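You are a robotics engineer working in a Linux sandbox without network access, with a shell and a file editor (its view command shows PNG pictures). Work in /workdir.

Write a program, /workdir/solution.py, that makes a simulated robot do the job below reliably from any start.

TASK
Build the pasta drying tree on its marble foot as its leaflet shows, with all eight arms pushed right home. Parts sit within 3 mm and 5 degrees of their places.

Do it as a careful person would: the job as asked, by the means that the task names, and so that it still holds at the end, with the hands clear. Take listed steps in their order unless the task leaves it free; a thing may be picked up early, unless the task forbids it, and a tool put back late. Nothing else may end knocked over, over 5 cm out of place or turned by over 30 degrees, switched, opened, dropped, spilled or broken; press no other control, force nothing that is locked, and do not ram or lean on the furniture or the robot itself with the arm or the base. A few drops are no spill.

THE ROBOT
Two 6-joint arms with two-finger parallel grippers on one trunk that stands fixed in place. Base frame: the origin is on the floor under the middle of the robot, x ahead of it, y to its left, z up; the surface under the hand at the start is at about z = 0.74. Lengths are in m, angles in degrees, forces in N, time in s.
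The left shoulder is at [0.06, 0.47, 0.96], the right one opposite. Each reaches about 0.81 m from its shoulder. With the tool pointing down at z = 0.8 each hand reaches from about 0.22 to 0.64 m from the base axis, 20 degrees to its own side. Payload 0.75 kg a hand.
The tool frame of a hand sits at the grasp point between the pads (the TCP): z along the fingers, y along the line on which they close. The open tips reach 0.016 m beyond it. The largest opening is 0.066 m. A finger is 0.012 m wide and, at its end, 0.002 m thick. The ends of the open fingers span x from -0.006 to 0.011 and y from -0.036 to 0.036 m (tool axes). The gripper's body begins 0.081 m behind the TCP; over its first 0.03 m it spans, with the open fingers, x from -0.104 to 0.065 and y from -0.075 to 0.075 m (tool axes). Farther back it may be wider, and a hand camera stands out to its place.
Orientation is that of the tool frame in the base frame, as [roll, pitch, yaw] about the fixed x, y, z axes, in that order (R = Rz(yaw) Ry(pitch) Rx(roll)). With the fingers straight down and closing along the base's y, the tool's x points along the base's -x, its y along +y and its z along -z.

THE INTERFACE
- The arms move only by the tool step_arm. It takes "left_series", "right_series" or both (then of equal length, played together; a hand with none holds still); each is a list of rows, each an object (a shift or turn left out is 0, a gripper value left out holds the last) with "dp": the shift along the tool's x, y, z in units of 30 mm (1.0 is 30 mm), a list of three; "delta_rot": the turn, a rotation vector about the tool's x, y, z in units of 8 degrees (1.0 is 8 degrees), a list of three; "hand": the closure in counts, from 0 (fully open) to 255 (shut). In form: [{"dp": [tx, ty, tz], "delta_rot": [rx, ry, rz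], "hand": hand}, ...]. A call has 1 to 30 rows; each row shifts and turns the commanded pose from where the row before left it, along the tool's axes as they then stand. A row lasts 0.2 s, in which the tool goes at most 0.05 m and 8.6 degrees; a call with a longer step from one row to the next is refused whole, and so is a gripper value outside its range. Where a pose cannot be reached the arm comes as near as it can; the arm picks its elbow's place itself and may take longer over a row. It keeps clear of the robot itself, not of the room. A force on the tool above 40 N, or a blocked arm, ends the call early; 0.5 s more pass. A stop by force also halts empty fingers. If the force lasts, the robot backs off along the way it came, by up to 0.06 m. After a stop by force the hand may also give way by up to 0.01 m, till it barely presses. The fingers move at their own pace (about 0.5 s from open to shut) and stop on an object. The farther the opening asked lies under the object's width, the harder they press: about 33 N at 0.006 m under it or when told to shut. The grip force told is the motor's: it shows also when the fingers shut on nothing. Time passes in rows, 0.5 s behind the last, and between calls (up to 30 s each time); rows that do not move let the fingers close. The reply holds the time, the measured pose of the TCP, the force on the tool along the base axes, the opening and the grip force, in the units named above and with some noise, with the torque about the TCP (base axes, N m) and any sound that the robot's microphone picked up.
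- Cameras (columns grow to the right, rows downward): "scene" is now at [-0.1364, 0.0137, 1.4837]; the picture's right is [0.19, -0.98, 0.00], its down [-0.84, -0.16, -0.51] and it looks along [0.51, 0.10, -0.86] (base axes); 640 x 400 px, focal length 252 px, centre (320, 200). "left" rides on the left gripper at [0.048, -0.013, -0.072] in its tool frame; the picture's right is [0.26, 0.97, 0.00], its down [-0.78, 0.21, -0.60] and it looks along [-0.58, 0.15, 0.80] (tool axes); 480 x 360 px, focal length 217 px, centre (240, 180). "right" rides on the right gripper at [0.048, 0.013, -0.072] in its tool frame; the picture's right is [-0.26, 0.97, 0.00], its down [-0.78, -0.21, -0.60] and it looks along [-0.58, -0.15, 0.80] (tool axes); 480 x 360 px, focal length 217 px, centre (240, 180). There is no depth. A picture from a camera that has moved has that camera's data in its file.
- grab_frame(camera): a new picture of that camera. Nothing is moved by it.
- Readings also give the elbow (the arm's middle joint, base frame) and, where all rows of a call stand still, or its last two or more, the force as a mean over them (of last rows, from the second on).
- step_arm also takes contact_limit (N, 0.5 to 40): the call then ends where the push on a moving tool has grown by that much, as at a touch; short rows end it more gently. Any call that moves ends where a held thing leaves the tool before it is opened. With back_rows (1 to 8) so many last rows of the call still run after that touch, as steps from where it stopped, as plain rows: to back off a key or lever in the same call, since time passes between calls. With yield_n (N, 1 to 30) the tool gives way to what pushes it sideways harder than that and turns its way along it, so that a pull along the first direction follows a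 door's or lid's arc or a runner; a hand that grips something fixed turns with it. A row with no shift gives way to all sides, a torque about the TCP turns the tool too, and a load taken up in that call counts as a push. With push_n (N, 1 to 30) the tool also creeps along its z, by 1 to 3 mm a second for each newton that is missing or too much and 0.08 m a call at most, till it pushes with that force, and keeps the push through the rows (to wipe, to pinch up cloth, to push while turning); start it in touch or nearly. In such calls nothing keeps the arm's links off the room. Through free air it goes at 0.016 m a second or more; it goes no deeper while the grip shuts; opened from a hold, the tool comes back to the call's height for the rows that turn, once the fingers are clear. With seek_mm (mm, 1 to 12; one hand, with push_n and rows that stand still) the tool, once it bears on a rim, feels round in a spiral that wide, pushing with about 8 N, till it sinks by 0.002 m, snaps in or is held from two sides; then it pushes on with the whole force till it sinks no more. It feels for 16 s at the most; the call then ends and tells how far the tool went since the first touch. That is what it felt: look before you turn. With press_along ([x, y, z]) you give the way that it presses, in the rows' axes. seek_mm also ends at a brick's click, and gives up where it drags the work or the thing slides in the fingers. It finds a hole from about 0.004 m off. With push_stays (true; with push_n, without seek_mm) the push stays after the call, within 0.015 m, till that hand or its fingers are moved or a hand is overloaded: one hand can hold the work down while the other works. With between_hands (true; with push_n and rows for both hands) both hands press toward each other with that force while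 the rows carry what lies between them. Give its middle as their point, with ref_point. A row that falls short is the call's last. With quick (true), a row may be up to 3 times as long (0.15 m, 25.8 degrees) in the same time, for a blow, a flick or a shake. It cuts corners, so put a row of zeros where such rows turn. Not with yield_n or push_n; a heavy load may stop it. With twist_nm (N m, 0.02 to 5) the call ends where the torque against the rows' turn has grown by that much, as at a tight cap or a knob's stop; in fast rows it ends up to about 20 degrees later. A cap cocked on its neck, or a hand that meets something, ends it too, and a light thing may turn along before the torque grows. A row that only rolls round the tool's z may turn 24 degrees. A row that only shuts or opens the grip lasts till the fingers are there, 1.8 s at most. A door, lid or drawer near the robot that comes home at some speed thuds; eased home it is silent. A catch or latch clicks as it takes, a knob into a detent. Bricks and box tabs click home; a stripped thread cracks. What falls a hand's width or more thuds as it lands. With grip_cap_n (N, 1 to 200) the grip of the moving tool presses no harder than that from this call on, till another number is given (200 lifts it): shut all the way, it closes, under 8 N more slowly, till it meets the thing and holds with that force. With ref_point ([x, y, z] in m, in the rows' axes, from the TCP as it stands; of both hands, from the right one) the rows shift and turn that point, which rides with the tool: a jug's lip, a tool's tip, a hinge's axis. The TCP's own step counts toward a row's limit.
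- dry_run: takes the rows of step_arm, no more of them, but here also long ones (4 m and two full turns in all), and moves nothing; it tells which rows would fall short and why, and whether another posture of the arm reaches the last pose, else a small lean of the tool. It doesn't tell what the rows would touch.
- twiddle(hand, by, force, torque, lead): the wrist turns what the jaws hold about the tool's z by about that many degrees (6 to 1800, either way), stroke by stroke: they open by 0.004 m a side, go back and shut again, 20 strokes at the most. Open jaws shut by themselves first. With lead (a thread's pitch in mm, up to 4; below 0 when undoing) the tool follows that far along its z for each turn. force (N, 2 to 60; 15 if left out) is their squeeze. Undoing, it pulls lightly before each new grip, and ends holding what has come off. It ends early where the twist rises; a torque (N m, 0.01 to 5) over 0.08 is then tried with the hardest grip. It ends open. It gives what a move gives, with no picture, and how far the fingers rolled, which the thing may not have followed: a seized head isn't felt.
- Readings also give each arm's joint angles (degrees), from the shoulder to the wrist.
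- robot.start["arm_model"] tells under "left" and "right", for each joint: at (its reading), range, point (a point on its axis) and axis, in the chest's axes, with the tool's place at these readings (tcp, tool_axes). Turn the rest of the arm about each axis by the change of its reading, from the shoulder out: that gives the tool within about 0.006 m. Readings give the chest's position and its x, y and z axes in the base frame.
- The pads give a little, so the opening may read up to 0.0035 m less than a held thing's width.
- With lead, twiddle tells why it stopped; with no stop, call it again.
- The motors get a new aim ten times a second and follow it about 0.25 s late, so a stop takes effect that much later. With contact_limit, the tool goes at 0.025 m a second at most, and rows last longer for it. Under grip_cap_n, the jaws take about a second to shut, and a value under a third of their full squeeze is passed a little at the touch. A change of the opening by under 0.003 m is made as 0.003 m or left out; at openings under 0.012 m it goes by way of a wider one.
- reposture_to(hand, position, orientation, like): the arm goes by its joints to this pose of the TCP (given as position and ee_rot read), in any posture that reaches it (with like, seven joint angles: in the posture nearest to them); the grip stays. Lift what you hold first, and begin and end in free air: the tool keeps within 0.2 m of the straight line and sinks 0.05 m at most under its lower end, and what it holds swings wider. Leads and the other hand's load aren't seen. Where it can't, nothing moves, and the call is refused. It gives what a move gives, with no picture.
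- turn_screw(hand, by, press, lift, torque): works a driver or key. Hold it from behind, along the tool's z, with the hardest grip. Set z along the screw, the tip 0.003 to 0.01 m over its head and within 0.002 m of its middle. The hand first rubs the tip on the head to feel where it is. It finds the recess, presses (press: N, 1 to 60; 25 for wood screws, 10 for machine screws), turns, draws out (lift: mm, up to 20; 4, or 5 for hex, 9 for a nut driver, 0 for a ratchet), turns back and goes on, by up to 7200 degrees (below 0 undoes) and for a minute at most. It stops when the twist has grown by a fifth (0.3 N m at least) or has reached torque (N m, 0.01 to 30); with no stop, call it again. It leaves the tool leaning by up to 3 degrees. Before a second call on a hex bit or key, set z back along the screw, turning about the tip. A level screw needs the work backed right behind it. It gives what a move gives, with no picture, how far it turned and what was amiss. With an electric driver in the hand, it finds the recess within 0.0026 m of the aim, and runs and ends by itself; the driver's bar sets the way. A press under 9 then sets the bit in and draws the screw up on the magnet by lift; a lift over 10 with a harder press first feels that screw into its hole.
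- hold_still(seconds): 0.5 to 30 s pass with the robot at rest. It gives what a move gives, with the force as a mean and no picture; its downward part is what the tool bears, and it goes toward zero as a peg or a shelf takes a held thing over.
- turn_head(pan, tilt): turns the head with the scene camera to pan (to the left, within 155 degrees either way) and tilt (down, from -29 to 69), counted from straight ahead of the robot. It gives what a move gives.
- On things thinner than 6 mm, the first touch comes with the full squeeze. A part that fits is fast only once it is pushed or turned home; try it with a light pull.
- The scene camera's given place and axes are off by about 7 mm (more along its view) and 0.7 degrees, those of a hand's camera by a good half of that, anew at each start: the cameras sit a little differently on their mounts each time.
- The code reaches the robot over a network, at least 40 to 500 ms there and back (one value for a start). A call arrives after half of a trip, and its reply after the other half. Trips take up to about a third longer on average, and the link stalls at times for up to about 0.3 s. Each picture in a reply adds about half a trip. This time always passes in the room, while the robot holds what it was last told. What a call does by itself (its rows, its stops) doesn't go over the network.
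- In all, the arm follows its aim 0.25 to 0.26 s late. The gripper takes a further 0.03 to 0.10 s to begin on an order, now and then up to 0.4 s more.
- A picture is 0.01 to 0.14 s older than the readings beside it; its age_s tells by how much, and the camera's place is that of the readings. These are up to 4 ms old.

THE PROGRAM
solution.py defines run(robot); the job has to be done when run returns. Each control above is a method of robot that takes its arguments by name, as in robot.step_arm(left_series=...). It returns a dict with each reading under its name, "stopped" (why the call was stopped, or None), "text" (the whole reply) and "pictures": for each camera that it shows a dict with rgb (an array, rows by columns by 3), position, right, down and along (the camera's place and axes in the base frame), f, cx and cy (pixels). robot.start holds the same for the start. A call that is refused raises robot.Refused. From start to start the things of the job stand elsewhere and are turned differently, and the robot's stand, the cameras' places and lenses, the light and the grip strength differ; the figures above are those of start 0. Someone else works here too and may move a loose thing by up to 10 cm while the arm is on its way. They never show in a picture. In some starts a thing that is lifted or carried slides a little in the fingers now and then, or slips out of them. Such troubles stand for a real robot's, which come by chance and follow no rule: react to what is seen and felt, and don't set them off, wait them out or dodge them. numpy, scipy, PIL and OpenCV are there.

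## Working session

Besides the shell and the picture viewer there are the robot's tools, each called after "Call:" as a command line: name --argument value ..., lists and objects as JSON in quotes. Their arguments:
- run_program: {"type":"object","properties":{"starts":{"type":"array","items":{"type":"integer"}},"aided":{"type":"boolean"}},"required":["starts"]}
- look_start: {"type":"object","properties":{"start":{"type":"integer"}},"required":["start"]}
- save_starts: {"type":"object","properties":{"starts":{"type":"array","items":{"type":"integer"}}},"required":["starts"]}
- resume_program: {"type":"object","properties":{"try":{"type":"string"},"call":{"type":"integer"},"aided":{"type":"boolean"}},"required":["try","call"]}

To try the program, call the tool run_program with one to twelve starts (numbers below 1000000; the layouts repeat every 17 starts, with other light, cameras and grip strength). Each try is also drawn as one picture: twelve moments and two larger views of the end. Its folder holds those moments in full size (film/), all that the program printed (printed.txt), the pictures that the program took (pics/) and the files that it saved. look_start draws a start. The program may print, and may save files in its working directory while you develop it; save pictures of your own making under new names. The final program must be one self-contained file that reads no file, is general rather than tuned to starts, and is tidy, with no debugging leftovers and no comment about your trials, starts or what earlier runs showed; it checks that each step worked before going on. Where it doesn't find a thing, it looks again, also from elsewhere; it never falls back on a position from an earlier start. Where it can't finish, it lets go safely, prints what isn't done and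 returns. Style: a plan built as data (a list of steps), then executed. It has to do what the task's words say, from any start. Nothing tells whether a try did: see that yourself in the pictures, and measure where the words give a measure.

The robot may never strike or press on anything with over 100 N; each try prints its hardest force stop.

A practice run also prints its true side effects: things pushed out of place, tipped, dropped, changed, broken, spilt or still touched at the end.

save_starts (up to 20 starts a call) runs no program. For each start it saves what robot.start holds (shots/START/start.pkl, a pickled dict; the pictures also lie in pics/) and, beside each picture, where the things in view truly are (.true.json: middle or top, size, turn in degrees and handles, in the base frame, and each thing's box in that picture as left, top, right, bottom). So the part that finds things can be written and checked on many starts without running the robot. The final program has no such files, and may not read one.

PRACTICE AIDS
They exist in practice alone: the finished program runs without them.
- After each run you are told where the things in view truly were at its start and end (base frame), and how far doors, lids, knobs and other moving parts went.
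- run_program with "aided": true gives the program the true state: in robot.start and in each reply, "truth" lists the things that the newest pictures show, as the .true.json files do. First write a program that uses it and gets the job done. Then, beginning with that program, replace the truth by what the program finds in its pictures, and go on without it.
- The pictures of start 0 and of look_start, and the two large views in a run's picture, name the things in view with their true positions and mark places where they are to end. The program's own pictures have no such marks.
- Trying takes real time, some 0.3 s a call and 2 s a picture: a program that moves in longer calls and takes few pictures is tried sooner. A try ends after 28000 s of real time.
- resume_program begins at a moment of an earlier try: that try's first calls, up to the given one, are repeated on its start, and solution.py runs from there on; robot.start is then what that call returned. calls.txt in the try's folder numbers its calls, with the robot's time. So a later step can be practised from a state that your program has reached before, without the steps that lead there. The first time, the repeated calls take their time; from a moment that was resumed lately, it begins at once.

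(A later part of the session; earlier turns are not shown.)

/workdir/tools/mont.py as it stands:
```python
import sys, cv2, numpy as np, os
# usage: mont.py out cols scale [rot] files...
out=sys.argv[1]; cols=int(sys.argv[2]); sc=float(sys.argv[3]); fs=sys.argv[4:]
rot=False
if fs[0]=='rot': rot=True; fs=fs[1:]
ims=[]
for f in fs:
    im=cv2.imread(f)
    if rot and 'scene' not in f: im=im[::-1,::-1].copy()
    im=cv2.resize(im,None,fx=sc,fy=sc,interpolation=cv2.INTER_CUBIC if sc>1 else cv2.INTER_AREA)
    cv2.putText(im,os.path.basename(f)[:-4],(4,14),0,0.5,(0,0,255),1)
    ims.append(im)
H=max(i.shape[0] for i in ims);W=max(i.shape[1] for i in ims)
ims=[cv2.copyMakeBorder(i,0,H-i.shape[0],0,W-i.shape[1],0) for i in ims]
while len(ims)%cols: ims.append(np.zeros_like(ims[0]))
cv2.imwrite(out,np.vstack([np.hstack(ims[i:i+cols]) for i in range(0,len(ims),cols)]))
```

View /tmp/a.png

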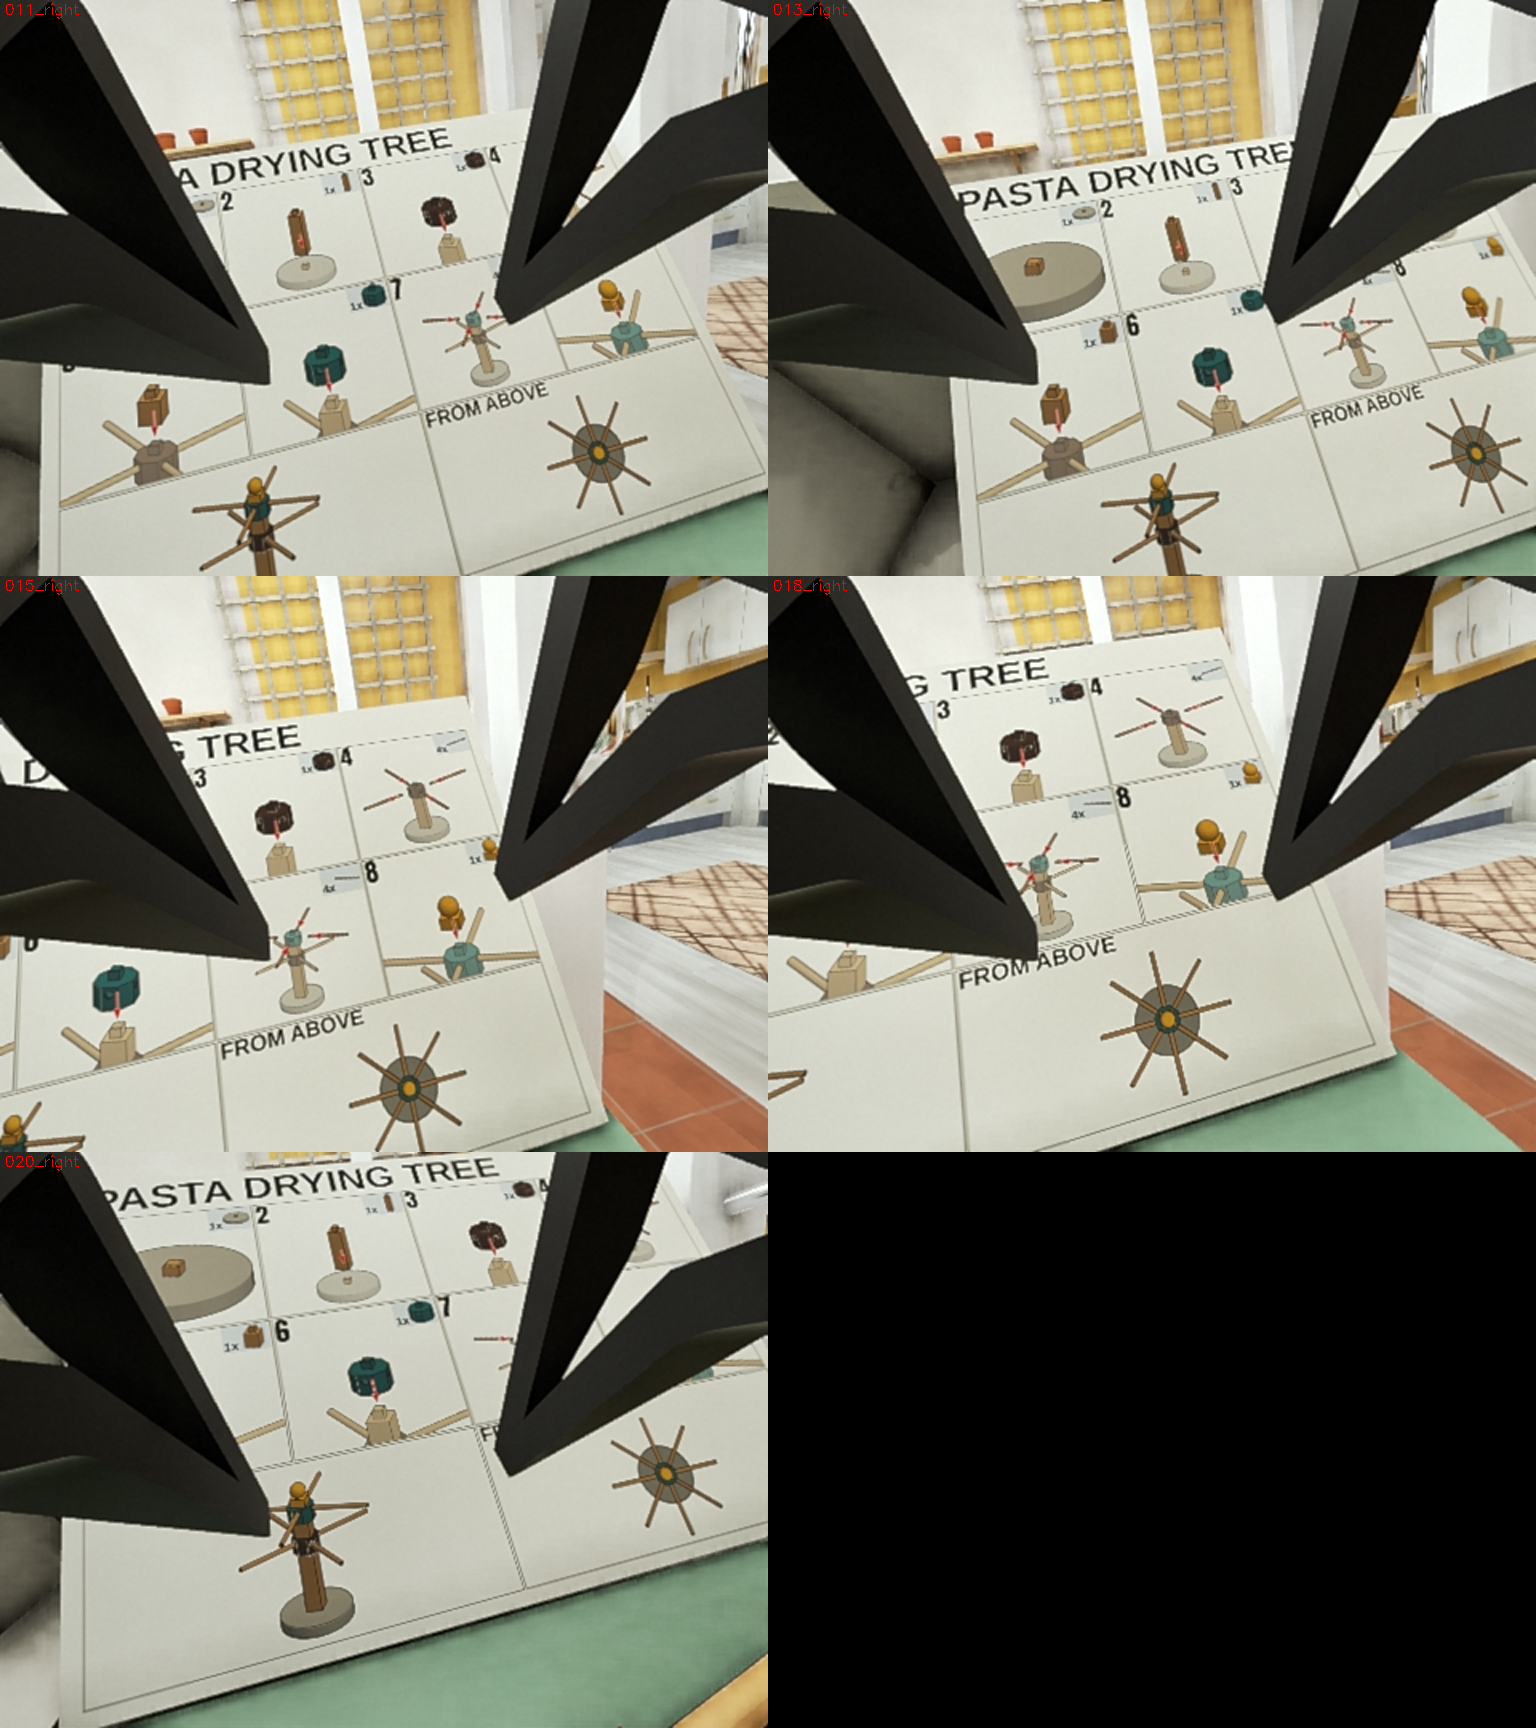

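View /tmp/b.png

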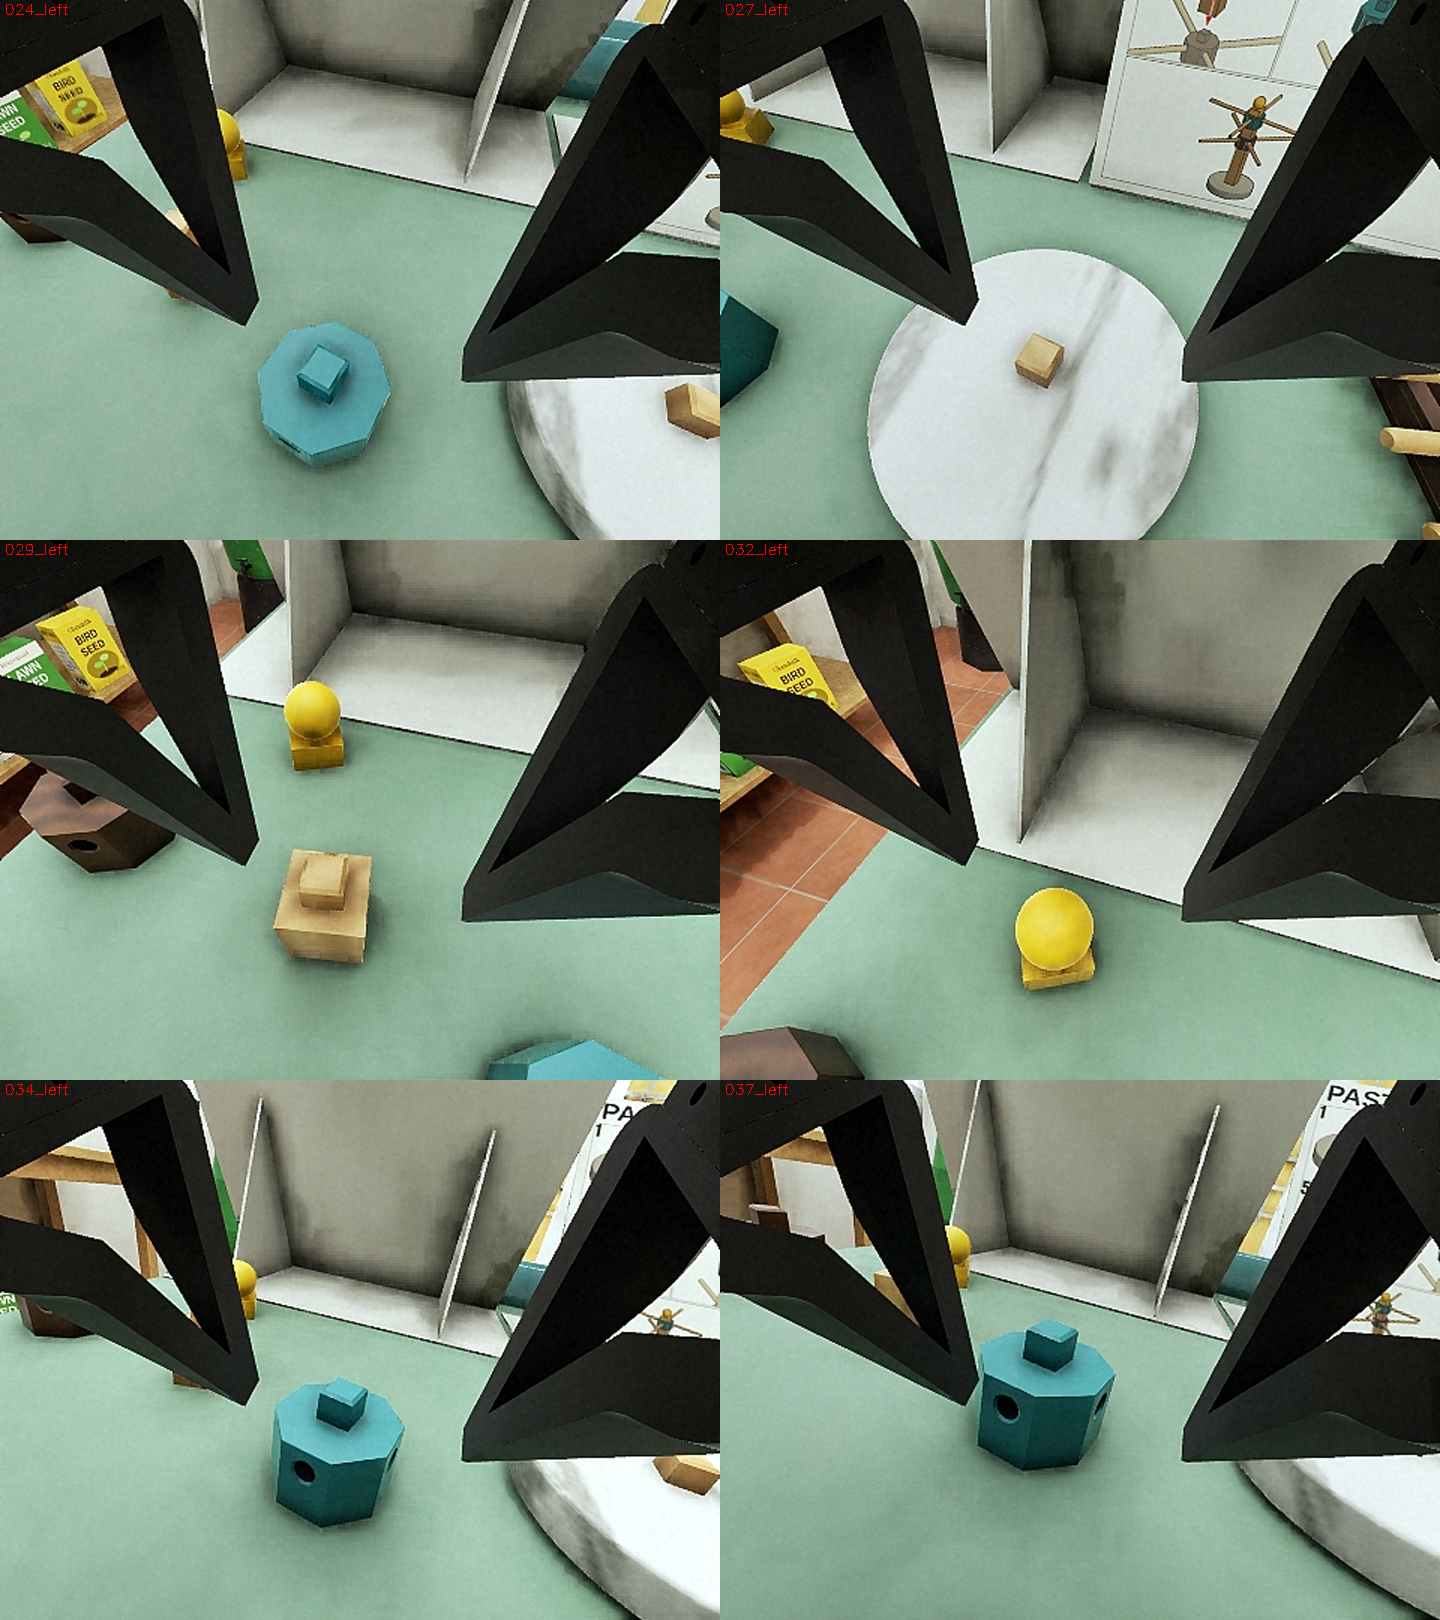

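```bash
cd /workdir; python3 - <<'E'
import json,glob
for s in range(17):
    S=set()
    for f in glob.glob(f'shots/{s}/pics/*.true.json'):
        for th in json.load(open(f))['things']:
            if th['name'] not in ('drying arm','tall column','dark hub','short spacer','teal hub','ball finial'): S.add((th['name'],tuple(th['centre']),th['yaw']))
    print(s,sorted(S))
E
mkdir -p dev; cat > dev/kin.py <<'E'
import numpy as np
from scipy.spatial.transform import Rotation as Rot
def Rx(a): return Rot.from_euler('x',a,degrees=True).as_matrix()
def Ry(a): return Rot.from_euler('y',a,degrees=True).as_matrix()
def Rz(a): return Rot.from_euler('z',a,degrees=True).as_matrix()
DOWN=np.diag([-1.,1,-1])
def tool(az,tilt=0): return Rz(az)@Ry(-tilt)@DOWN
SH={'left':np.array([0.06,0.47,0.96]),'right':np.array([0.06,-0.47,0.96])}
L1=np.hypot(0.3,0.06); OFF=np.degrees(np.arctan2(0.06,0.3)); L2=0.3; L3=0.2
def fk(h,q):
    s=-1 if h=='left' else 1
    A=Rz(s*q[0]); B=A@Ry(q[1]); e=SH[h]+B@[0.06,0,0.3]; C=B@Ry(q[2]); w=e+C@[0,0,L2]
    E=C@Rz(s*q[3])@Ry(q[4])@Rz(s*q[5])
    return w+E[:,2]*L3,E
def ik(h,p,R):
    s=-1 if h=='left' else 1
    w=p-L3*R[:,2]-SH[h]; az=np.degrees(np.arctan2(w[1],w[0])); r=np.hypot(w[0],w[1]); d=np.hypot(r,w[2])
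    c=(d*d-L1*L1-L2*L2)/(2*L1*L2)
    if abs(c)>1: return None
    b=np.arccos(c); a=np.arctan2(r,w[2])-np.arctan2(L2*np.sin(b),L1+L2*np.cos(b))
    q2=np.degrees(a)-OFF; q3=np.degrees(b)+OFF
    M=(Rz(az)@Ry(q2+q3)).T@R
    e=Rot.from_matrix(M).as_euler('ZYZ',degrees=True)
    return np.array([s*az,q2,q3,s*e[0],e[1],s*e[2]])
def pose(r,h):
    return np.array(r[h+'_position']), Rot.from_euler('xyz', r[h+'_ee_rot'], degrees=True).as_matrix()
def joints(r,h):
    j=r[h+'_joint angles']; return np.array(j[:2]+j[3:])
E
cat > dev/drv.py <<'E'
import numpy as np, pickle, atexit
from kin import *
def rows(p0,R0,p1,R1,step=0.03,ang=7,hand=None,n=None):
    rv=Rot.from_matrix(R0.T@R1).as_rotvec()
    if n is None: n=max(1,int(np.ceil(max(np.linalg.norm(p1-p0)/step,np.degrees(np.linalg.norm(rv))/ang))))
    out=[];R=R0
    for i in range(n):
        d={'dp':[float(v) for v in R.T@(p1-p0)/n/0.03],'delta_rot':[float(v) for v in np.degrees(rv)/n/8]}
        if hand is not None: d['hand']=hand
        out.append(d); R=R@Rot.from_rotvec(rv/n).as_matrix()
    return out
class Drv:
    def __init__(s,robot):
        s.robot=robot; s.r=robot.start; s.log=[]
        s.cmd={h:pose(s.r,h) for h in SH}
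    def note(s,tag,r):
        s.log.append(dict(tag=tag,cmd=dict(s.cmd),r=r))
    def save(s): pickle.dump(s.log,open('log.pkl','wb'))
    def go(s,h,p,R,hand=None,step=0.03,n=None,say=True,tag='go',**kw):
        p=np.array(p,float); rs=rows(*s.cmd[h],p,R,hand=hand,step=step,n=n)
        for i in range(0,len(rs),30):
            s.r=s.robot.step_arm(**{h+'_series':rs[i:i+30]},**kw)
            if s.r['stopped']: break
        s.cmd[h]=(p,R); s.note(tag+' '+h,s.r)
        if say: s.say(h)
        return s.r
    def say(s,h):
        q,Q=pose(s.r,h);p,R=s.cmd[h]
        print(h,'t',s.r['t'],q,'err',np.round((q-p)*1000,1),np.round(Rot.from_matrix(Q@R.T).as_rotvec(degrees=True),1),'F',s.r[h+'_ft_force'],'w',s.r[h+'_grip_width'],s.r[h+'_grip_force'],s.r['stopped'] or '',[l for l in s.r['text'].split('\n') if 'sound' in l or 'heard' in l] or '')
    def grip(s,h,v,**kw):
        s.r=s.robot.step_arm(**{h+'_series':[{'hand':v},{},{}]},**kw); s.note('grip '+h,s.r); s.say(h)
    def pic(s,cam,tag=''):
        r=s.robot.grab_frame(camera=cam); s.log.append(dict(tag='pic '+tag,cam=cam,cmd=dict(s.cmd),r=s.r,pic=r['pictures'][cam],truth=r.get('truth'))); return r['pictures'][cam]
E
cat > solution.py <<'E'
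import sys; sys.path.insert(0,'/workdir/dev')
from drv import *
def run(robot):
    d=Drv(robot)
    r=robot.dry_run(left_series=[{'dp':[0,0,1]}]); print({k:v for k,v in r.items() if k!='truth'})
    r=robot.dry_run(left_series=[{'dp':[-30,0,1]}]); print({k:v for k,v in r.items() if k!='truth'})
    d.go('right',[0.3,-0.35,1.05],tool(0))
    rng=np.random.default_rng(0)
    things={t['name']:np.array(t['centre']) for t in robot.start['truth']}
    def look(h,c,az,tilt,dist,tag):
        R=tool(az,tilt); camdir=R@np.array([-0.66,0.15 if h=='left' else -0.15,0.75])
        cam=c-camdir*dist; p=cam-R@np.array([0.048,-0.013 if h=='left' else 0.013,-0.072])
        p[2]=max(p[2],0.815)
        if ik(h,p,R) is None: print('no',tag); return
        d.go(h,p,R); d.pic(h,tag)
    d.go('left',[0.36,0.22,0.95],tool(0))
    for name in ['teal hub','short spacer','dark hub','ball finial','marble foot']:
        c=things[name]; az0=np.degrees(np.arctan2(c[1]-0.47,c[0]-0.06))
        if name=='dark hub': azs=[(30,0),(40,25),(70,20)]
        else: azs=[(az0,0),(az0-35,25),(az0+35,25)]
        for az,tilt in azs:
            if name in('dark hub',): d.go('left',[0.42,0.3,0.95],tool(az,tilt))
            look('left',c,az,tilt,0.15,name)
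        d.go('left',[0.4,0.25,0.95],tool(0))
    d.go('left',[0.3,0.4,0.98],tool(0)); 
    for az,tilt in [(0,0),(50,20),(-50,20)]:
        R=tool(az,tilt); p=np.array([0.329,0.437,0.93])-Rz(az)@[0.03,0,0]
        d.go('left',p,R); d.pic('left','tall column')
    # hysteresis walk
    p=np.array([0.40,0.1,0.98]);R=tool(-45,25)
    d.go('left',p,R)
    for ax in range(3):
        for sgn,n in((1,5),(-1,10),(1,10),(-1,5)):
            for i in range(n):
                p=p.copy();p[ax]+=sgn*0.003
                d.go('left',p,R,tag='walk')
    d.go('left',[0.3,0.3,1.05],tool(0))
    for y,az,tilt,z in[(-0.24,90,0,0.84),(-0.29,90,30,0.82),(-0.24,0,20,0.82)]:
        d.go('right',[0.33 if az else 0.25,y,z+0.05],tool(az,tilt)); d.go('right',[0.33 if az else 0.25,y,z],tool(az,tilt)); d.pic('right','rack')
    d.go('right',[0.3,-0.35,1.05],tool(0))
    d.pic('scene')
    d.save()
E
```

```text
0 [('arm rest', (0.411, -0.222, 0.75), -79.0), ('leaflet', (0.699, -0.17, 0.873), -90.0), ('marble foot', (0.434, 0.022, 0.76), -101.0)]
1 [('arm rest', (0.485, -0.289, 0.75), -82.0), ('marble foot', (0.497, -0.041, 0.76), -116.0)]
2 [('arm rest', (0.47, -0.147, 0.75), -106.0), ('marble foot', (0.437, 0.084, 0.76), -116.0)]
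3 [('arm rest', (0.351, -0.244, 0.75), -69.0), ('leaflet', (0.638, -0.175, 0.873), -92.0), ('marble foot', (0.411, 0.025, 0.76), -116.0)]
4 [('arm rest', (0.481, -0.307, 0.75), -89.0), ('leaflet', (0.749, -0.22, 0.873), -90.0), ('marble foot', (0.485, -0.086, 0.76), -107.0)]
5 [('arm rest', (0.424, -0.188, 0.75), -93.0), ('marble foot', (0.421, -0.003, 0.76), 179.0)]
6 [('arm rest', (0.406, -0.238, 0.75), -93.0), ('leaflet', (0.694, -0.177, 0.873), -89.0), ('marble foot', (0.385, 0.021, 0.76), -90.0)]
7 [('arm rest', (0.37, -0.317, 0.75), -94.0), ('leaflet', (0.651, 0.16, 0.873), 90.0), ('marble foot', (0.32, -0.057, 0.76), -83.0)]
8 [('arm rest', (0.44, -0.362, 0.75), -91.0), ('leaflet', (0.699, -0.27, 0.873), -90.0), ('marble foot', (0.385, -0.126, 0.76), -154.0)]
9 [('arm rest', (0.488, -0.414, 0.75), -92.0), ('leaflet', (0.799, -0.32, 0.873), -90.0), ('marble foot', (0.528, -0.201, 0.76), 156.0)]
10 [('marble foot', (0.592, 0.084, 0.76), 7.0)]
11 [('arm rest', (0.437, -0.281, 0.75), -89.0), ('leaflet', (0.742, -0.224, 0.873), -90.0), ('marble foot', (0.411, -0.083, 0.76), -102.0)]
12 [('arm rest', (0.395, -0.38, 0.75), -68.0), ('leaflet', (0.716, -0.326, 0.873), -89.0), ('marble foot', (0.461, -0.118, 0.76), -67.0)]
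13 [('arm rest', (0.469, -0.199, 0.75), -99.0), ('marble foot', (0.442, 0.049, 0.76), 16.0)]
14 [('arm rest', (0.504, -0.225, 0.75), -114.0), ('marble foot', (0.543, 0.049, 0.76), -77.0)]
15 [('arm rest', (0.481, -0.341, 0.75), -79.0), ('marble foot', (0.479, -0.098, 0.76), -124.0)]
16 [('arm rest', (0.446, -0.29, 0.75), -85.0), ('leaflet', (0.699, -0.22, 0.873), -90.0), ('marble foot', (0.446, 0.03, 0.76), 91.0)]
```

Call:
run_program --starts '[0]' --aided true

```text
start 0: the program ran to its end; ended at 189 s after 152 calls; force stops 0; side effects: none; picture: runs/004_start0/film.png
truly, at the start (base frame, m): marble foot middle [0.434, 0.022, 0.76], turned -101.0 degrees; tall column middle [0.329, 0.437, 0.812], turned -178.0 degrees; dark hub middle [0.468, 0.426, 0.765], turned -21.0 degrees; short spacer middle [0.449, 0.294, 0.767], turned -170.0 degrees; teal hub middle [0.396, 0.191, 0.765], turned -13.0 degrees; ball finial middle [0.563, 0.343, 0.766], turned -154.0 degrees; drying arm middle [0.291, -0.246, 0.761], turned -180.0 degrees; drying arm middle [0.326, -0.239, 0.761], turned -180.0 degrees; drying arm middle [0.36, -0.232, 0.761], turned -180.0 degrees; drying arm middle [0.394, -0.226, 0.761], turned -180.0 degrees; drying arm middle [0.429, -0.219, 0.761], turned -180.0 degrees; drying arm middle [0.463, -0.212, 0.761], turned -180.0 degrees; drying arm middle [0.497, -0.206, 0.761], turned -180.0 degrees; drying arm middle [0.532, -0.199, 0.761], turned -180.0 degrees; arm rest middle [0.411, -0.222, 0.75], turned -79.0 degrees; leaflet middle [0.699, -0.17, 0.873], turned -90.0 degrees
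truly, at the end (base frame, m): marble foot middle [0.434, 0.022, 0.76], turned -101.0 degrees; tall column middle [0.329, 0.437, 0.812], turned -178.0 degrees; dark hub middle [0.468, 0.426, 0.765], turned -21.0 degrees; short spacer middle [0.449, 0.294, 0.767], turned -170.0 degrees; teal hub middle [0.396, 0.191, 0.765], turned -13.0 degrees; ball finial middle [0.563, 0.343, 0.766], turned -154.0 degrees; drying arm middle [0.291, -0.246, 0.761], turned -180.0 degrees; drying arm middle [0.326, -0.239, 0.761], turned -180.0 degrees; drying arm middle [0.36, -0.232, 0.761], turned -180.0 degrees; drying arm middle [0.394, -0.226, 0.761], turned -180.0 degrees; drying arm middle [0.429, -0.219, 0.761], turned -180.0 degrees; drying arm middle [0.463, -0.212, 0.761], turned -180.0 degrees; drying arm middle [0.497, -0.206, 0.761], turned -180.0 degrees; drying arm middle [0.532, -0.199, 0.761], turned -180.0 degrees; arm rest middle [0.411, -0.222, 0.75], turned -79.0 degrees
659 0.1  
left t 156.2 [0.3997 0.0985 0.9739] err [-0.3 -1.5  5.9] [-0.8 -0.2  0.1] F [-1.6, 3.1, 2.9] w 0.0659 0.2  
left t 157.2 [0.3986 0.0997 0.9732] err [-1.4 -0.3  2.2] [-0.4  0.1  0.1] F [-8.1, 7.9, -2.7] w 0.0659 0.0  
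left t 158.1 [0.398  0.1002 0.9731] err [-2.   0.2 -0.9] [-0.1  0.4  0.1] F [-8.4, 10.0, -4.9] w 0.0659 0.1  
left t 159.1 [0.3983 0.1001 0.9755] err [-1.7  0.1 -1.5] [-0.   0.5  0.1] F [-7.7, 9.1, -5.7] w 0.0659 0.0  
left t 160.1 [0.3985 0.0998 0.9776] err [-1.5 -0.2 -2.4] [0.  0.5 0.1] F [-7.2, 8.3, -5.4] w 0.0659 0.0  
left t 161.2 [0.3982 0.1002 0.9784] err [-1.8  0.2 -4.6] [0.2 0.8 0.1] F [-6.5, 6.7, -6.2] w 0.0659 0.0  
left t 162.2 [0.3985 0.0997 0.9806] err [-1.5 -0.3 -5.4] [0.2 0.8 0.1] F [-5.6, 7.6, -6.5] w 0.0659 0.0  
left t 163.3 [0.3985 0.0999 0.9825] err [-1.5 -0.1 -6.5] [0.4 0.8 0.2] F [-5.1, 4.1, -6.9] w 0.0659 0.0  
left t 164.3 [0.3985 0.1001 0.9838] err [-1.5  0.1 -8.2] [0.5 0.9 0.2] F [-4.5, 4.4, -7.2] w 0.0659 0.1  
left t 165.3 [0.3989 0.0996 0.9863] err [-1.1 -0.4 -8.7] [0.6 1.  0.2] F [-3.5, 4.0, -7.5] w 0.0659 0.0  
left t 166.3 [0.3991 0.0991 0.9873] err [-0.9 -0.9 -4.7] [0.4 0.8 0.2] F [2.1, -3.1, 0.0] w 0.0659 0.1  
left t 167.3 [0.4002 0.098  0.988 ] err [ 0.2 -2.  -1. ] [0.1 0.5 0.2] F [5.6, -6.2, 3.5] w 0.0659 0.1  
left t 168.4 [0.4003 0.0979 0.9864] err [ 0.3 -2.1  0.4] [-0.1  0.4  0.1] F [6.3, -7.5, 4.1] w 0.0659 0.1  
left t 169.4 [0.4005 0.0982 0.9849] err [ 0.5 -1.8  1.9] [-0.2  0.3  0.1] F [6.0, -6.2, 4.9] w 0.0659 0.0  
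left t 170.4 [0.4003 0.0979 0.9829] err [ 0.3 -2.1  2.9] [-0.3  0.2  0.1] F [5.8, -4.5, 4.8] w 0.0659 0.0  
left t 172.8 [0.302  0.2948 1.0472] err [ 2.  -5.2 -2.8] [-0.2  0.3 -0.2] F [10.8, -8.8, 3.6] w 0.0659 0.1  
right t 176.2 [ 0.3291 -0.242   0.8937] err [-0.9 -2.   3.7] [ 0.3 -0.  -0.5] F [-7.9, -8.4, 1.7] w 0.0659 0.1  
right t 177.4 [ 0.3331 -0.2371  0.8467] err [3.1 2.9 6.7] [ 0.7 -0.6 -0.3] F [2.0, 0.5, 5.6] w 0.0659 0.1  
right t 179.6 [ 0.33   -0.287   0.8653] err [ 0.   3.  -4.7] [-0.2  0.4  0.2] F [12.0, 5.1, -6.6] w 0.0659 0.0  
right t 180.8 [ 0.3322 -0.2859  0.826 ] err [2.2 4.1 6. ] [ 0.9 -0.5  0.4] F [2.0, 1.5, 5.9] w 0.0659 0.2  
right t 184.6 [ 0.2521 -0.2406  0.8721] err [ 2.1 -0.6  2.1] [ 0.8 -0.5  0.4] F [-3.4, -9.3, -0.5] w 0.0659 0.1  
right t 185.8 [ 0.2535 -0.237   0.826 ] err [3.5 3.  6. ] [ 0.9 -0.6 -0.3] F [2.1, 2.5, 6.9] w 0.0659 0.1  
right t 188.9 [ 0.2996 -0.3497  1.0456] err [-0.4  0.3 -4.4] [0.1 0.2 0.2] F [-3.7, -0.5, -6.7] w 0.0659 0.1
```

```bash
cd /workdir; cut -c1-400 runs/004_start0/printed.txt | head -100; P=runs/004_start0/pics; python3 tools/mont.py /tmp/a.png 4 1 rot $(ls $P/*.png | tail -n +4)
```

```text
{'stopped': None, 'text': 'every row is in reach', 'every row is in reach': '', 'pictures': {}}
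{'stopped': None, 'text': 'left hand would fall short: row 1 (row 1: the arm is stretched; short by 0.743 m and 0.0 degrees; no clear posture reaches the last pose from here)', 'left hand would fall short': 'row 1 (row 1: the arm is stretched; short by 0.743 m and 0.0 degrees; no clear posture reaches the last pose from here)', 'pictures': {}}
right t 2.6 [ 0.3027 -0.3481  1.0484] err [ 2.7  1.9 -1.6] [0.2 0.3 0.3] F [9.5, 6.8, 3.4] w 0.0659 0.0  
left t 4.8 [0.3591 0.2185 0.9452] err [-0.9 -1.5 -4.8] [ 0.5  1.  -0.2] F [11.2, -9.1, 1.3] w 0.0659 0.1  
left t 6.8 [0.3529 0.2135 0.8223] err [ 2.2 -2.8  7.3] [-0.7 -0.2  0.5] F [2.1, -1.4, 5.8] w 0.0659 0.1  
left t 9.4 [0.3686 0.247  0.8093] err [-1.5 -2.6 -5.7] [ 0.2  0.9 -0.1] F [11.2, -7.4, -7.9] w 0.0659 0.0  
left t 12.9 [0.3321 0.1876 0.8188] err [0.  0.9 3.8] [-0.8 -0.2 -0.3] F [-6.3, 11.1, 3.1] w 0.0659 0.0  
left t 15.4 [0.3982 0.2496 0.9485] err [-1.8 -0.4 -1.5] [-0.3  0.3 -0.1] F [-8.5, 5.2, -4.3] w 0.0659 0.1  
left t 17.2 [0.4001 0.301  0.8213] err [ 1.5 -5.4  6.3] [-0.9 -0.5  0. ] F [2.5, -3.1, 6.4] w 0.0659 0.0  
left t 19.9 [0.4083 0.3402 0.8098] err [-0.2 -3.4 -5.2] [-0.5  0.6 -0.4] F [11.3, -3.3, -7.6] w 0.0659 0.1  
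left t 23.3 [0.3881 0.2726 0.8187] err [-0.4 -0.4  3.7] [-0.7 -0.2 -0.3] F [-8.5, 9.7, 3.1] w 0.0659 0.1  
left t 25.5 [0.3977 0.2508 0.9458] err [-2.3  0.8 -4.2] [-0.3  0.3 -0.1] F [-7.6, 4.2, -6.3] w 0.0659 0.0  
left t 27.3 [0.4194 0.2974 0.9425] err [-0.6 -2.6 -7.5] [-0.3  1.2 -0.3] F [15.1, -8.1, -0.2] w 0.0659 0.1  
left t 29.4 [0.4313 0.3877 0.8205] err [ 2.7 -4.6  5.5] [-0.9 -0.5 -0. ] F [3.2, -0.5, 7.0] w 0.0659 0.0  
left t 31.8 [0.4169 0.3005 0.9388] err [ -3.1   0.5 -11.2] [0.3 1.9 0.1] F [0.7, 0.3, -8.6] w 0.0659 0.1  
left t 33.9 [0.4274 0.3716 0.8212] err [ 1.8 -6.4  6.2] [-1.  -0.5  0.1] F [2.5, -1.9, 5.9] w 0.0659 0.0  
left t 36.3 [0.418  0.3005 0.9412] err [-2.   0.5 -8.8] [ 0.1  1.3 -0.2] F [-2.4, 2.5, -6.5] w 0.0659 0.0  
left t 38.3 [0.456  0.3588 0.8208] err [ 0.2 -5.9  5.8] [-1.2 -0.3 -0. ] F [2.7, -1.4, 4.8] w 0.0659 0.1  
left t 41.7 [0.3979 0.2519 0.9381] err [ -2.1   1.9 -11.9] [0.6 1.7 0.5] F [0.6, 1.3, -8.6] w 0.0659 0.0  
left t 43.9 [0.5061 0.3423 0.8173] err [-5.1 -4.   2.3] [-0.7  0.6  0.3] F [-14.9, 3.7, 2.6] w 0.0659 0.1  
left t 46.8 [0.5101 0.3795 0.803 ] err [ -4.3  -5.2 -12. ] [-0.8  1.6 -0. ] F [15.4, -0.7, -7.0] w 0.0659 0.1  
left t 50.2 [0.505  0.3101 0.8174] err [-2.2 -1.5  2.4] [-0.7  0.1 -0.2] F [-12.1, 8.2, 3.7] w 0.0659 0.1  
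left t 52.9 [0.399  0.2518 0.9383] err [ -1.    1.8 -11.7] [0.7 1.4 0.1] F [0.7, 0.8, -9.5] w 0.0659 0.0  
left t 55.3 [0.3935 0.0557 0.82  ] err [-0.5  0.6  5. ] [-0.5  0.1  0.5] F [-14.0, 17.5, 1.7] w 0.0659 0.0  
left t 58.0 [0.4152 0.0838 0.801 ] err [ -4.   -0.5 -14. ] [ 1.   1.3 -0.3] F [15.2, -12.1, -6.9] w 0.0659 0.1  
left t 61.4 [0.3705 0.0289 0.8201] err [ 0.1 -0.5  5.1] [-0.5  0.  -0.2] F [-8.3, 15.5, 2.7] w 0.0659 0.1  
left t 64.5 [0.3969 0.248  0.9372] err [ -3.1  -2.  -12.8] [ 0.6  1.6 -0.2] F [-0.4, -0.4, -8.3] w 0.0659 0.1  
left t 66.7 [0.3018 0.3964 0.9767] err [ 1.8 -3.6 -3.3] [-0.7  0.5 -0.2] F [11.9, -4.8, 1.1] w 0.0659 0.0  
left t 68.1 [0.299  0.4334 0.9349] err [-0.  -3.6  4.9] [-0.9 -0.5 -0.2] F [0.1, -1.3, 7.1] w 0.0659 0.2  
left t 70.9 [0.3083 0.4122 0.9314] err [-1.4 -1.8  1.4] [-1.3 -0.5 -0.2] F [-5.1, 4.8, 0.5] w 0.0659 0.1  
left t 75.1 [0.3059 0.4562 0.929 ] err [-3.8 -3.8 -1. ] [-0.9 -0.4  0.1] F [-10.6, -3.7, -3.7] w 0.0659 0.1  
left t 79.2 [0.3983 0.1018 0.9838] err [-1.7  1.8  3.8] [-0.3  0.1  0.2] F [-10.1, 13.1, -4.2] w 0.0659 0.0  
left t 80.1 [0.3992 0.1    0.9833] err [-3.8  0.   3.3] [-0.3  0.1  0.1] F [-11.7, 11.8, -2.9] w 0.0659 0.0  
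left t 81.1 [0.4035 0.0995 0.9841] err [-2.5 -0.5  4.1] [-0.4 -0.   0.1] F [-11.8, 11.5, -4.1] w 0.0659 0.1  
left t 82.1 [0.4063 0.0997 0.9839] err [-2.7 -0.3  3.9] [-0.4 -0.   0.2] F [-12.1, 12.9, -4.8] w 0.0659 0.0  
left t 83.1 [0.4087 0.0995 0.9838] err [-3.3 -0.5  3.8] [-0.3  0.   0.2] F [-11.1, 11.4, -4.7] w 0.0659 0.0  
left t 84.1 [0.4117 0.0998 0.9837] err [-3.3 -0.2  3.7] [-0.4 -0.   0.1] F [-11.5, 11.9, -2.8] w 0.0659 0.0  
left t 85.0 [0.4119 0.0998 0.9838] err [-0.1 -0.2  3.8] [-0.4 -0.   0.1] F [-2.8, 4.1, 0.5] w 0.0659 0.0  
left t 86.2 [0.4108 0.0992 0.9829] err [ 1.8 -0.8  2.9] [-0.4  0.1  0.1] F [6.3, -4.9, 4.7] w 0.0659 0.1  
left t 87.1 [0.4072 0.0987 0.9801] err [ 1.2 -1.3  0.1] [-0.1  0.4  0.2] F [6.6, -7.0, 4.1] w 0.0659 0.1  
left t 88.1 [0.4046 0.099  0.9764] err [ 1.6 -1.  -3.6] [0.2 0.8 0.2] F [9.4, -9.6, 3.0] w 0.0659 0.0  
left t 89.1 [0.4013 0.0983 0.9739] err [ 1.3 -1.7 -6.1] [0.4 0.9 0.1] F [11.3, -10.9, 2.6] w 0.0659 0.1  
left t 90.1 [0.3983 0.0984 0.9706] err [ 1.3 -1.6 -9.4] [0.7 1.2 0.1] F [13.2, -13.7, 1.4] w 0.0659 0.0  
left t 91.1 [0.3955 0.0989 0.9692] err [  1.5  -1.1 -10.8] [0.8 1.2 0.2] F [13.6, -14.0, 1.0] w 0.0659 0.1  
left t 92.1 [0.3926 0.0988 0.9703] err [ 1.6 -1.2 -9.7] [0.8 1.2 0.2] F [13.4, -14.3, 1.2] w 0.0659 0.0  
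left t 93.1 [0.3901 0.0981 0.9696] err [  2.1  -1.9 -10.4] [0.8 1.2 0.2] F [13.1, -13.5, 1.0] w 0.0659 0.2  
left t 94.1 [0.3865 0.0988 0.9702] err [ 1.5 -1.2 -9.8] [0.9 1.1 0.2] F [13.4, -14.2, 0.9] w 0.0659 0.0  
left t 95.1 [0.3864 0.0987 0.9703] err [-1.6 -1.3 -9.7] [0.8 1.1 0.2] F [3.2, -4.5, -3.1] w 0.0659 0.1  
left t 96.1 [0.3885 0.1001 0.9707] err [-2.5  0.1 -9.3] [0.9 1.  0.2] F [-3.8, 2.2, -6.4] w 0.0659 0.0  
left t 97.1 [0.3913 0.0995 0.9741] err [-2.7 -0.5 -5.9] [0.4 0.7 0.1] F [-6.0, 4.6, -6.1] w 0.0659 0.1  
left t 98.1 [0.3943 0.0994 0.9775] err [-2.7 -0.6 -2.5] [0.1 0.5 0.1] F [-8.2, 8.6, -4.3] w 0.0659 0.0  
left t 99.1 [0.397  0.0993 0.9809] err [-3.  -0.7  0.9] [-0.2  0.2  0.1] F [-9.5, 9.5, -4.5] w 0.0659 0.1  
left t 100.1 [0.4005 0.0993 0.983 ] err [-2.5 -0.7  3. ] [-0.4 -0.   0.1] F [-11.8, 11.9, -3.9] w 0.0659 0.0  
left t 101.1 [0.4031 0.0994 0.9835] err [-2.9 -0.6  3.5] [-0.4 -0.   0.1] F [-12.2, 12.1, -4.6] w 0.0659 0.1  
left t 102.2 [0.4057 0.1001 0.9838] err [-3.3  0.1  3.8] [-0.4 -0.   0.2] F [-11.8, 12.0, -5.1] w 0.0659 0.1  
left t 103.2 [0.4087 0.0998 0.9835] err [-3.3 -0.2  3.5] [-0.3  0.   0.2] F [-12.2, 12.7, -4.2] w 0.0659 0.0  
left t 104.2 [0.4121 0.0992 0.9832] err [-2.9 -0.8  3.2] [-0.4 -0.   0.1] F [-12.8, 12.1, -4.7] w 0.0659 0.1  
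left t 105.2 [0.4124 0.0995 0.9831] err [ 0.4 -0.5  3.1] [-0.3  0.1  0.1] F [-4.6, 5.8, -1.3] w 0.0659 0.1  
left t 106.2 [0.4099 0.0993 0.9811] err [ 0.9 -0.7  1.1] [-0.2  0.3  0.1] F [6.9, -5.5, 5.5] w 0.0659 0.0  
left t 107.2 [0.4072 0.0987 0.9791] err [ 1.2 -1.3 -0.9] [0.  0.5 0.2] F [9.0, -7.4, 3.9] w 0.0659 0.1  
left t 108.3 [0.4047 0.0992 0.9754] err [ 1.7 -0.8 -4.6] [0.3 0.8 0.2] F [10.8, -9.7, 3.2] w 0.0659 0.1  
left t 109.3 [0.401  0.0983 0.9732] err [ 1.  -1.7 -6.8] [0.5 1.  0.1] F [11.7, -11.5, 2.6] w 0.0659 0.1  
left t 110.3 [0.3995 0.1    0.9697] err [ -0.5  -3.  -10.3] [0.8 1.2 0.2] F [12.5, -15.0, 1.1] w 0.0659 0.1  
left t 111.4 [0.4001 0.1032 0.9696] err [  0.1  -2.8 -10.4] [0.9 1.1 0.1] F [12.2, -14.3, 0.0] w 0.0659 0.1  
left t 112.5 [0.3995 0.1064 0.97  ] err [ -0.5  -2.6 -10. ] [0.8 1.2 0.1] F [12.4, -15.3, 1.7] w 0.0659 0.0  
left t 113.6 [0.3999 0.1087 0.9693] err [ -0.1  -3.3 -10.7] [0.8 1.2 0.1] F [12.3, -14.2, 1.1] w 0.0659 0.0  
left t 114.6 [0.4002 0.1117 0.9699] err [  0.2  -3.3 -10.1] [0.9 1.1 0.1] F [12.4, -13.7, -0.7] w 0.0659 0.1  
left t 115.7 [0.4    0.1117 0.9701] err [ 0.  -0.3 -9.9] [0.7 1.1 0.2] F [2.9, -2.5, -5.5] w 0.0659 0.0  
left t 116.7 [0.3989 0.1102 0.9709] err [-1.1  1.2 -9.1] [0.7 1.2 0.1] F [-2.1, 3.6, -6.8] w 0.0659 0.0  
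left t 117.6 [0.3984 0.1068 0.9749] err [-1.6  0.8 -5.1] [0.2 0.8 0.2] F [-5.8, 6.9, -5.6] w 0.0659 0.1  
left t 118.6 [0.3993 0.1043 0.9785] err [-0.7  1.3 -1.5] [-0.   0.5  0.2] F [-8.2, 9.7, -5.4] w 0.0659 0.2  
left t 119.7 [0.3987 0.1014 0.9816] err [-1.3  1.4  1.6] [-0.3  0.3  0.1] F [-9.6, 11.3, -4.3] w 0.0659 0.1  
left t 120.7 [0.3992 0.0984 0.9841] err [-0.8  1.4  4.1] [-0.5  0.1  0.1] F [-9.6, 13.1, -4.1] w 0.0659 0.0  
left t 121.7 [0.3994 0.0951 0.9846] err [-0.6  1.1  4.6] [-0.5  0.1  0.2] F [-10.0, 12.7, -4.4] w 0.0659 0.0  
left t 122.7 [0.3987 0.0927 0.9835] err [-1.3  1.7  3.5] [-0.5  0.2  0.2] F [-10.4, 12.8, -4.2] w 0.0659 0.0  
left t 123.8 [0.3993 0.0901 0.9833] err [-0.7  2.1  3.3] [-0.4  0.1  0.2] F [-10.5, 14.2, -3.0] w 0.0659 0.1  
left t 124.7 [0.3993 0.0862 0.9838] err [-0.7  1.2  3.8] [-0.5  0.   0.1] F [-10.4, 13.9, -4.6] w 0.0659 0.1  
left t 125.7 [0.3994 0.0861 0.9838] err [-0.6 -1.9  3.8] [-0.5  0.   0.1] F [2.2, -3.3, 3.6] w 0.0659 0.1  
left t 126.8 [0.4001 0.0886 0.981 ] err [ 0.1 -2.4  1. ] [-0.1  0.2  0.1] F [5.8, -6.9, 3.7] w 0.0659 0.0  
left t 127.8 [0.3996 0.0911 0.9775] err [-0.4 -2.9 -2.5] [0.2 0.5 0.1] F [7.4, -9.6, 3.3] w 0.0659 0.1  
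left t 128.8 [0.3999 0.0943 0.9738] err [-0.1 -2.7 -6.2] [0.5 0.8 0.1] F [9.2, -12.0, 3.0] w 0.0659 0.1  
left t 129.8 [0.3992 0.0967 0.9702] err [-0.8 -3.3 -9.8] [0.8 1.  0.1] F [11.7, -15.7, 2.0] w 0.0659 0.1  
left t 130.8 [0.4002 0.1003 0.9692] err [  0.2  -2.7 -10.8] [0.9 1.1 0.1] F [12.5, -15.6, 1.6] w 0.0659 0.0  
left t 131.8 [0.3998 0.1029 0.9696] err [ -0.2  -3.1 -10.4] [0.9 1.1 0.1] F [12.9, -14.3, 1.4] w 0.0659 0.0  
left t 132.8 [0.3999 0.1065 0.9698] err [ -0.1  -2.5 -10.2] [0.8 1.2 0.1] F [12.5, -14.9, 1.0] w 0.0659 0.1  
left t 133.8 [0.3995 0.109  0.9704] err [-0.5 -3.  -9.6] [0.8 1.2 0.1] F [12.0, -14.6, 0.7] w 0.0659 0.0  
left t 134.8 [0.3997 0.1116 0.9699] err [ -0.3  -3.4 -10.1] [0.9 1.1 0.1] F [12.4, -14.6, 1.6] w 0.0659 0.1  
left t 135.8 [0.3996 0.1117 0.97  ] err [ -0.4  -0.3 -10. ] [0.8 1.2 0.1] F [7.3, -6.5, -2.6] w 0.0659 0.0  
left t 136.9 [0.399  0.1104 0.9709] err [-1.   1.4 -9.1] [0.6 1.1 0.2] F [-3.3, 4.4, -6.1] w 0.0659 0.0  
left t 137.9 [0.3987 0.1064 0.9754] err [-1.3  0.4 -4.6] [0.2 0.8 0.2] F [-4.8, 7.1, -5.6] w 0.0659 0.0  
left t 138.9 [0.3991 0.1038 0.979 ] err [-0.9  0.8 -1. ] [-0.1  0.4  0.2] F [-6.8, 10.3, -4.4] w 0.0659 0.0  
left t 139.9 [0.3989 0.1011 0.9816] err [-1.1  1.1  1.6] [-0.3  0.2  0.1] F [-9.3, 11.8, -5.4] w 0.0659 0.1  
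left t 141.0 [0.3988 0.1005 0.9835] err [-1.2  0.5  0.5] [-0.3  0.3  0.1] F [-9.3, 10.5, -4.5] w 0.0659 0.0  
left t 142.0 [0.3987 0.1001 0.9859] err [-1.3  0.1 -0.1] [-0.1  0.4  0.1] F [-9.7, 9.6, -5.2] w 0.0659 0.1  
left t 143.0 [0.3989 0.0999 0.9878] err [-1.1 -0.1 -1.2] [-0.1  0.4  0.1] F [-7.6, 9.6, -6.4] w 0.0659 0.1  
left t 143.9 [0.3991 0.0999 0.9901] err [-0.9 -0.1 -1.9] [0.  0.5 0.1] F [-7.0, 9.1, -5.5] w 0.0659 0.1  
left t 145.0 [0.3986 0.1004 0.9901] err [-1.4  0.4 -4.9] [0.2 0.8 0.1] F [-6.2, 7.9, -6.5] w 0.0659 0.0  
left t 146.0 [0.3988 0.1002 0.9906] err [-1.2  0.2 -1.4] [0.1 0.6 0.1] F [-2.6, 3.4, -1.1] w 0.0659 0.0  
left t 147.0 [0.3998 0.0988 0.9912] err [-0.2 -1.2  2.2] [-0.3  0.3  0.1] F [2.9, -1.7, 2.2] w 0.0659 0.0  
left t 148.0 [0.4003 0.0983 0.9906] err [ 0.3 -1.7  4.6] [-0.5  0.   0.1] F [3.6, -3.7, 6.0] w 0.0659 0.1  
```

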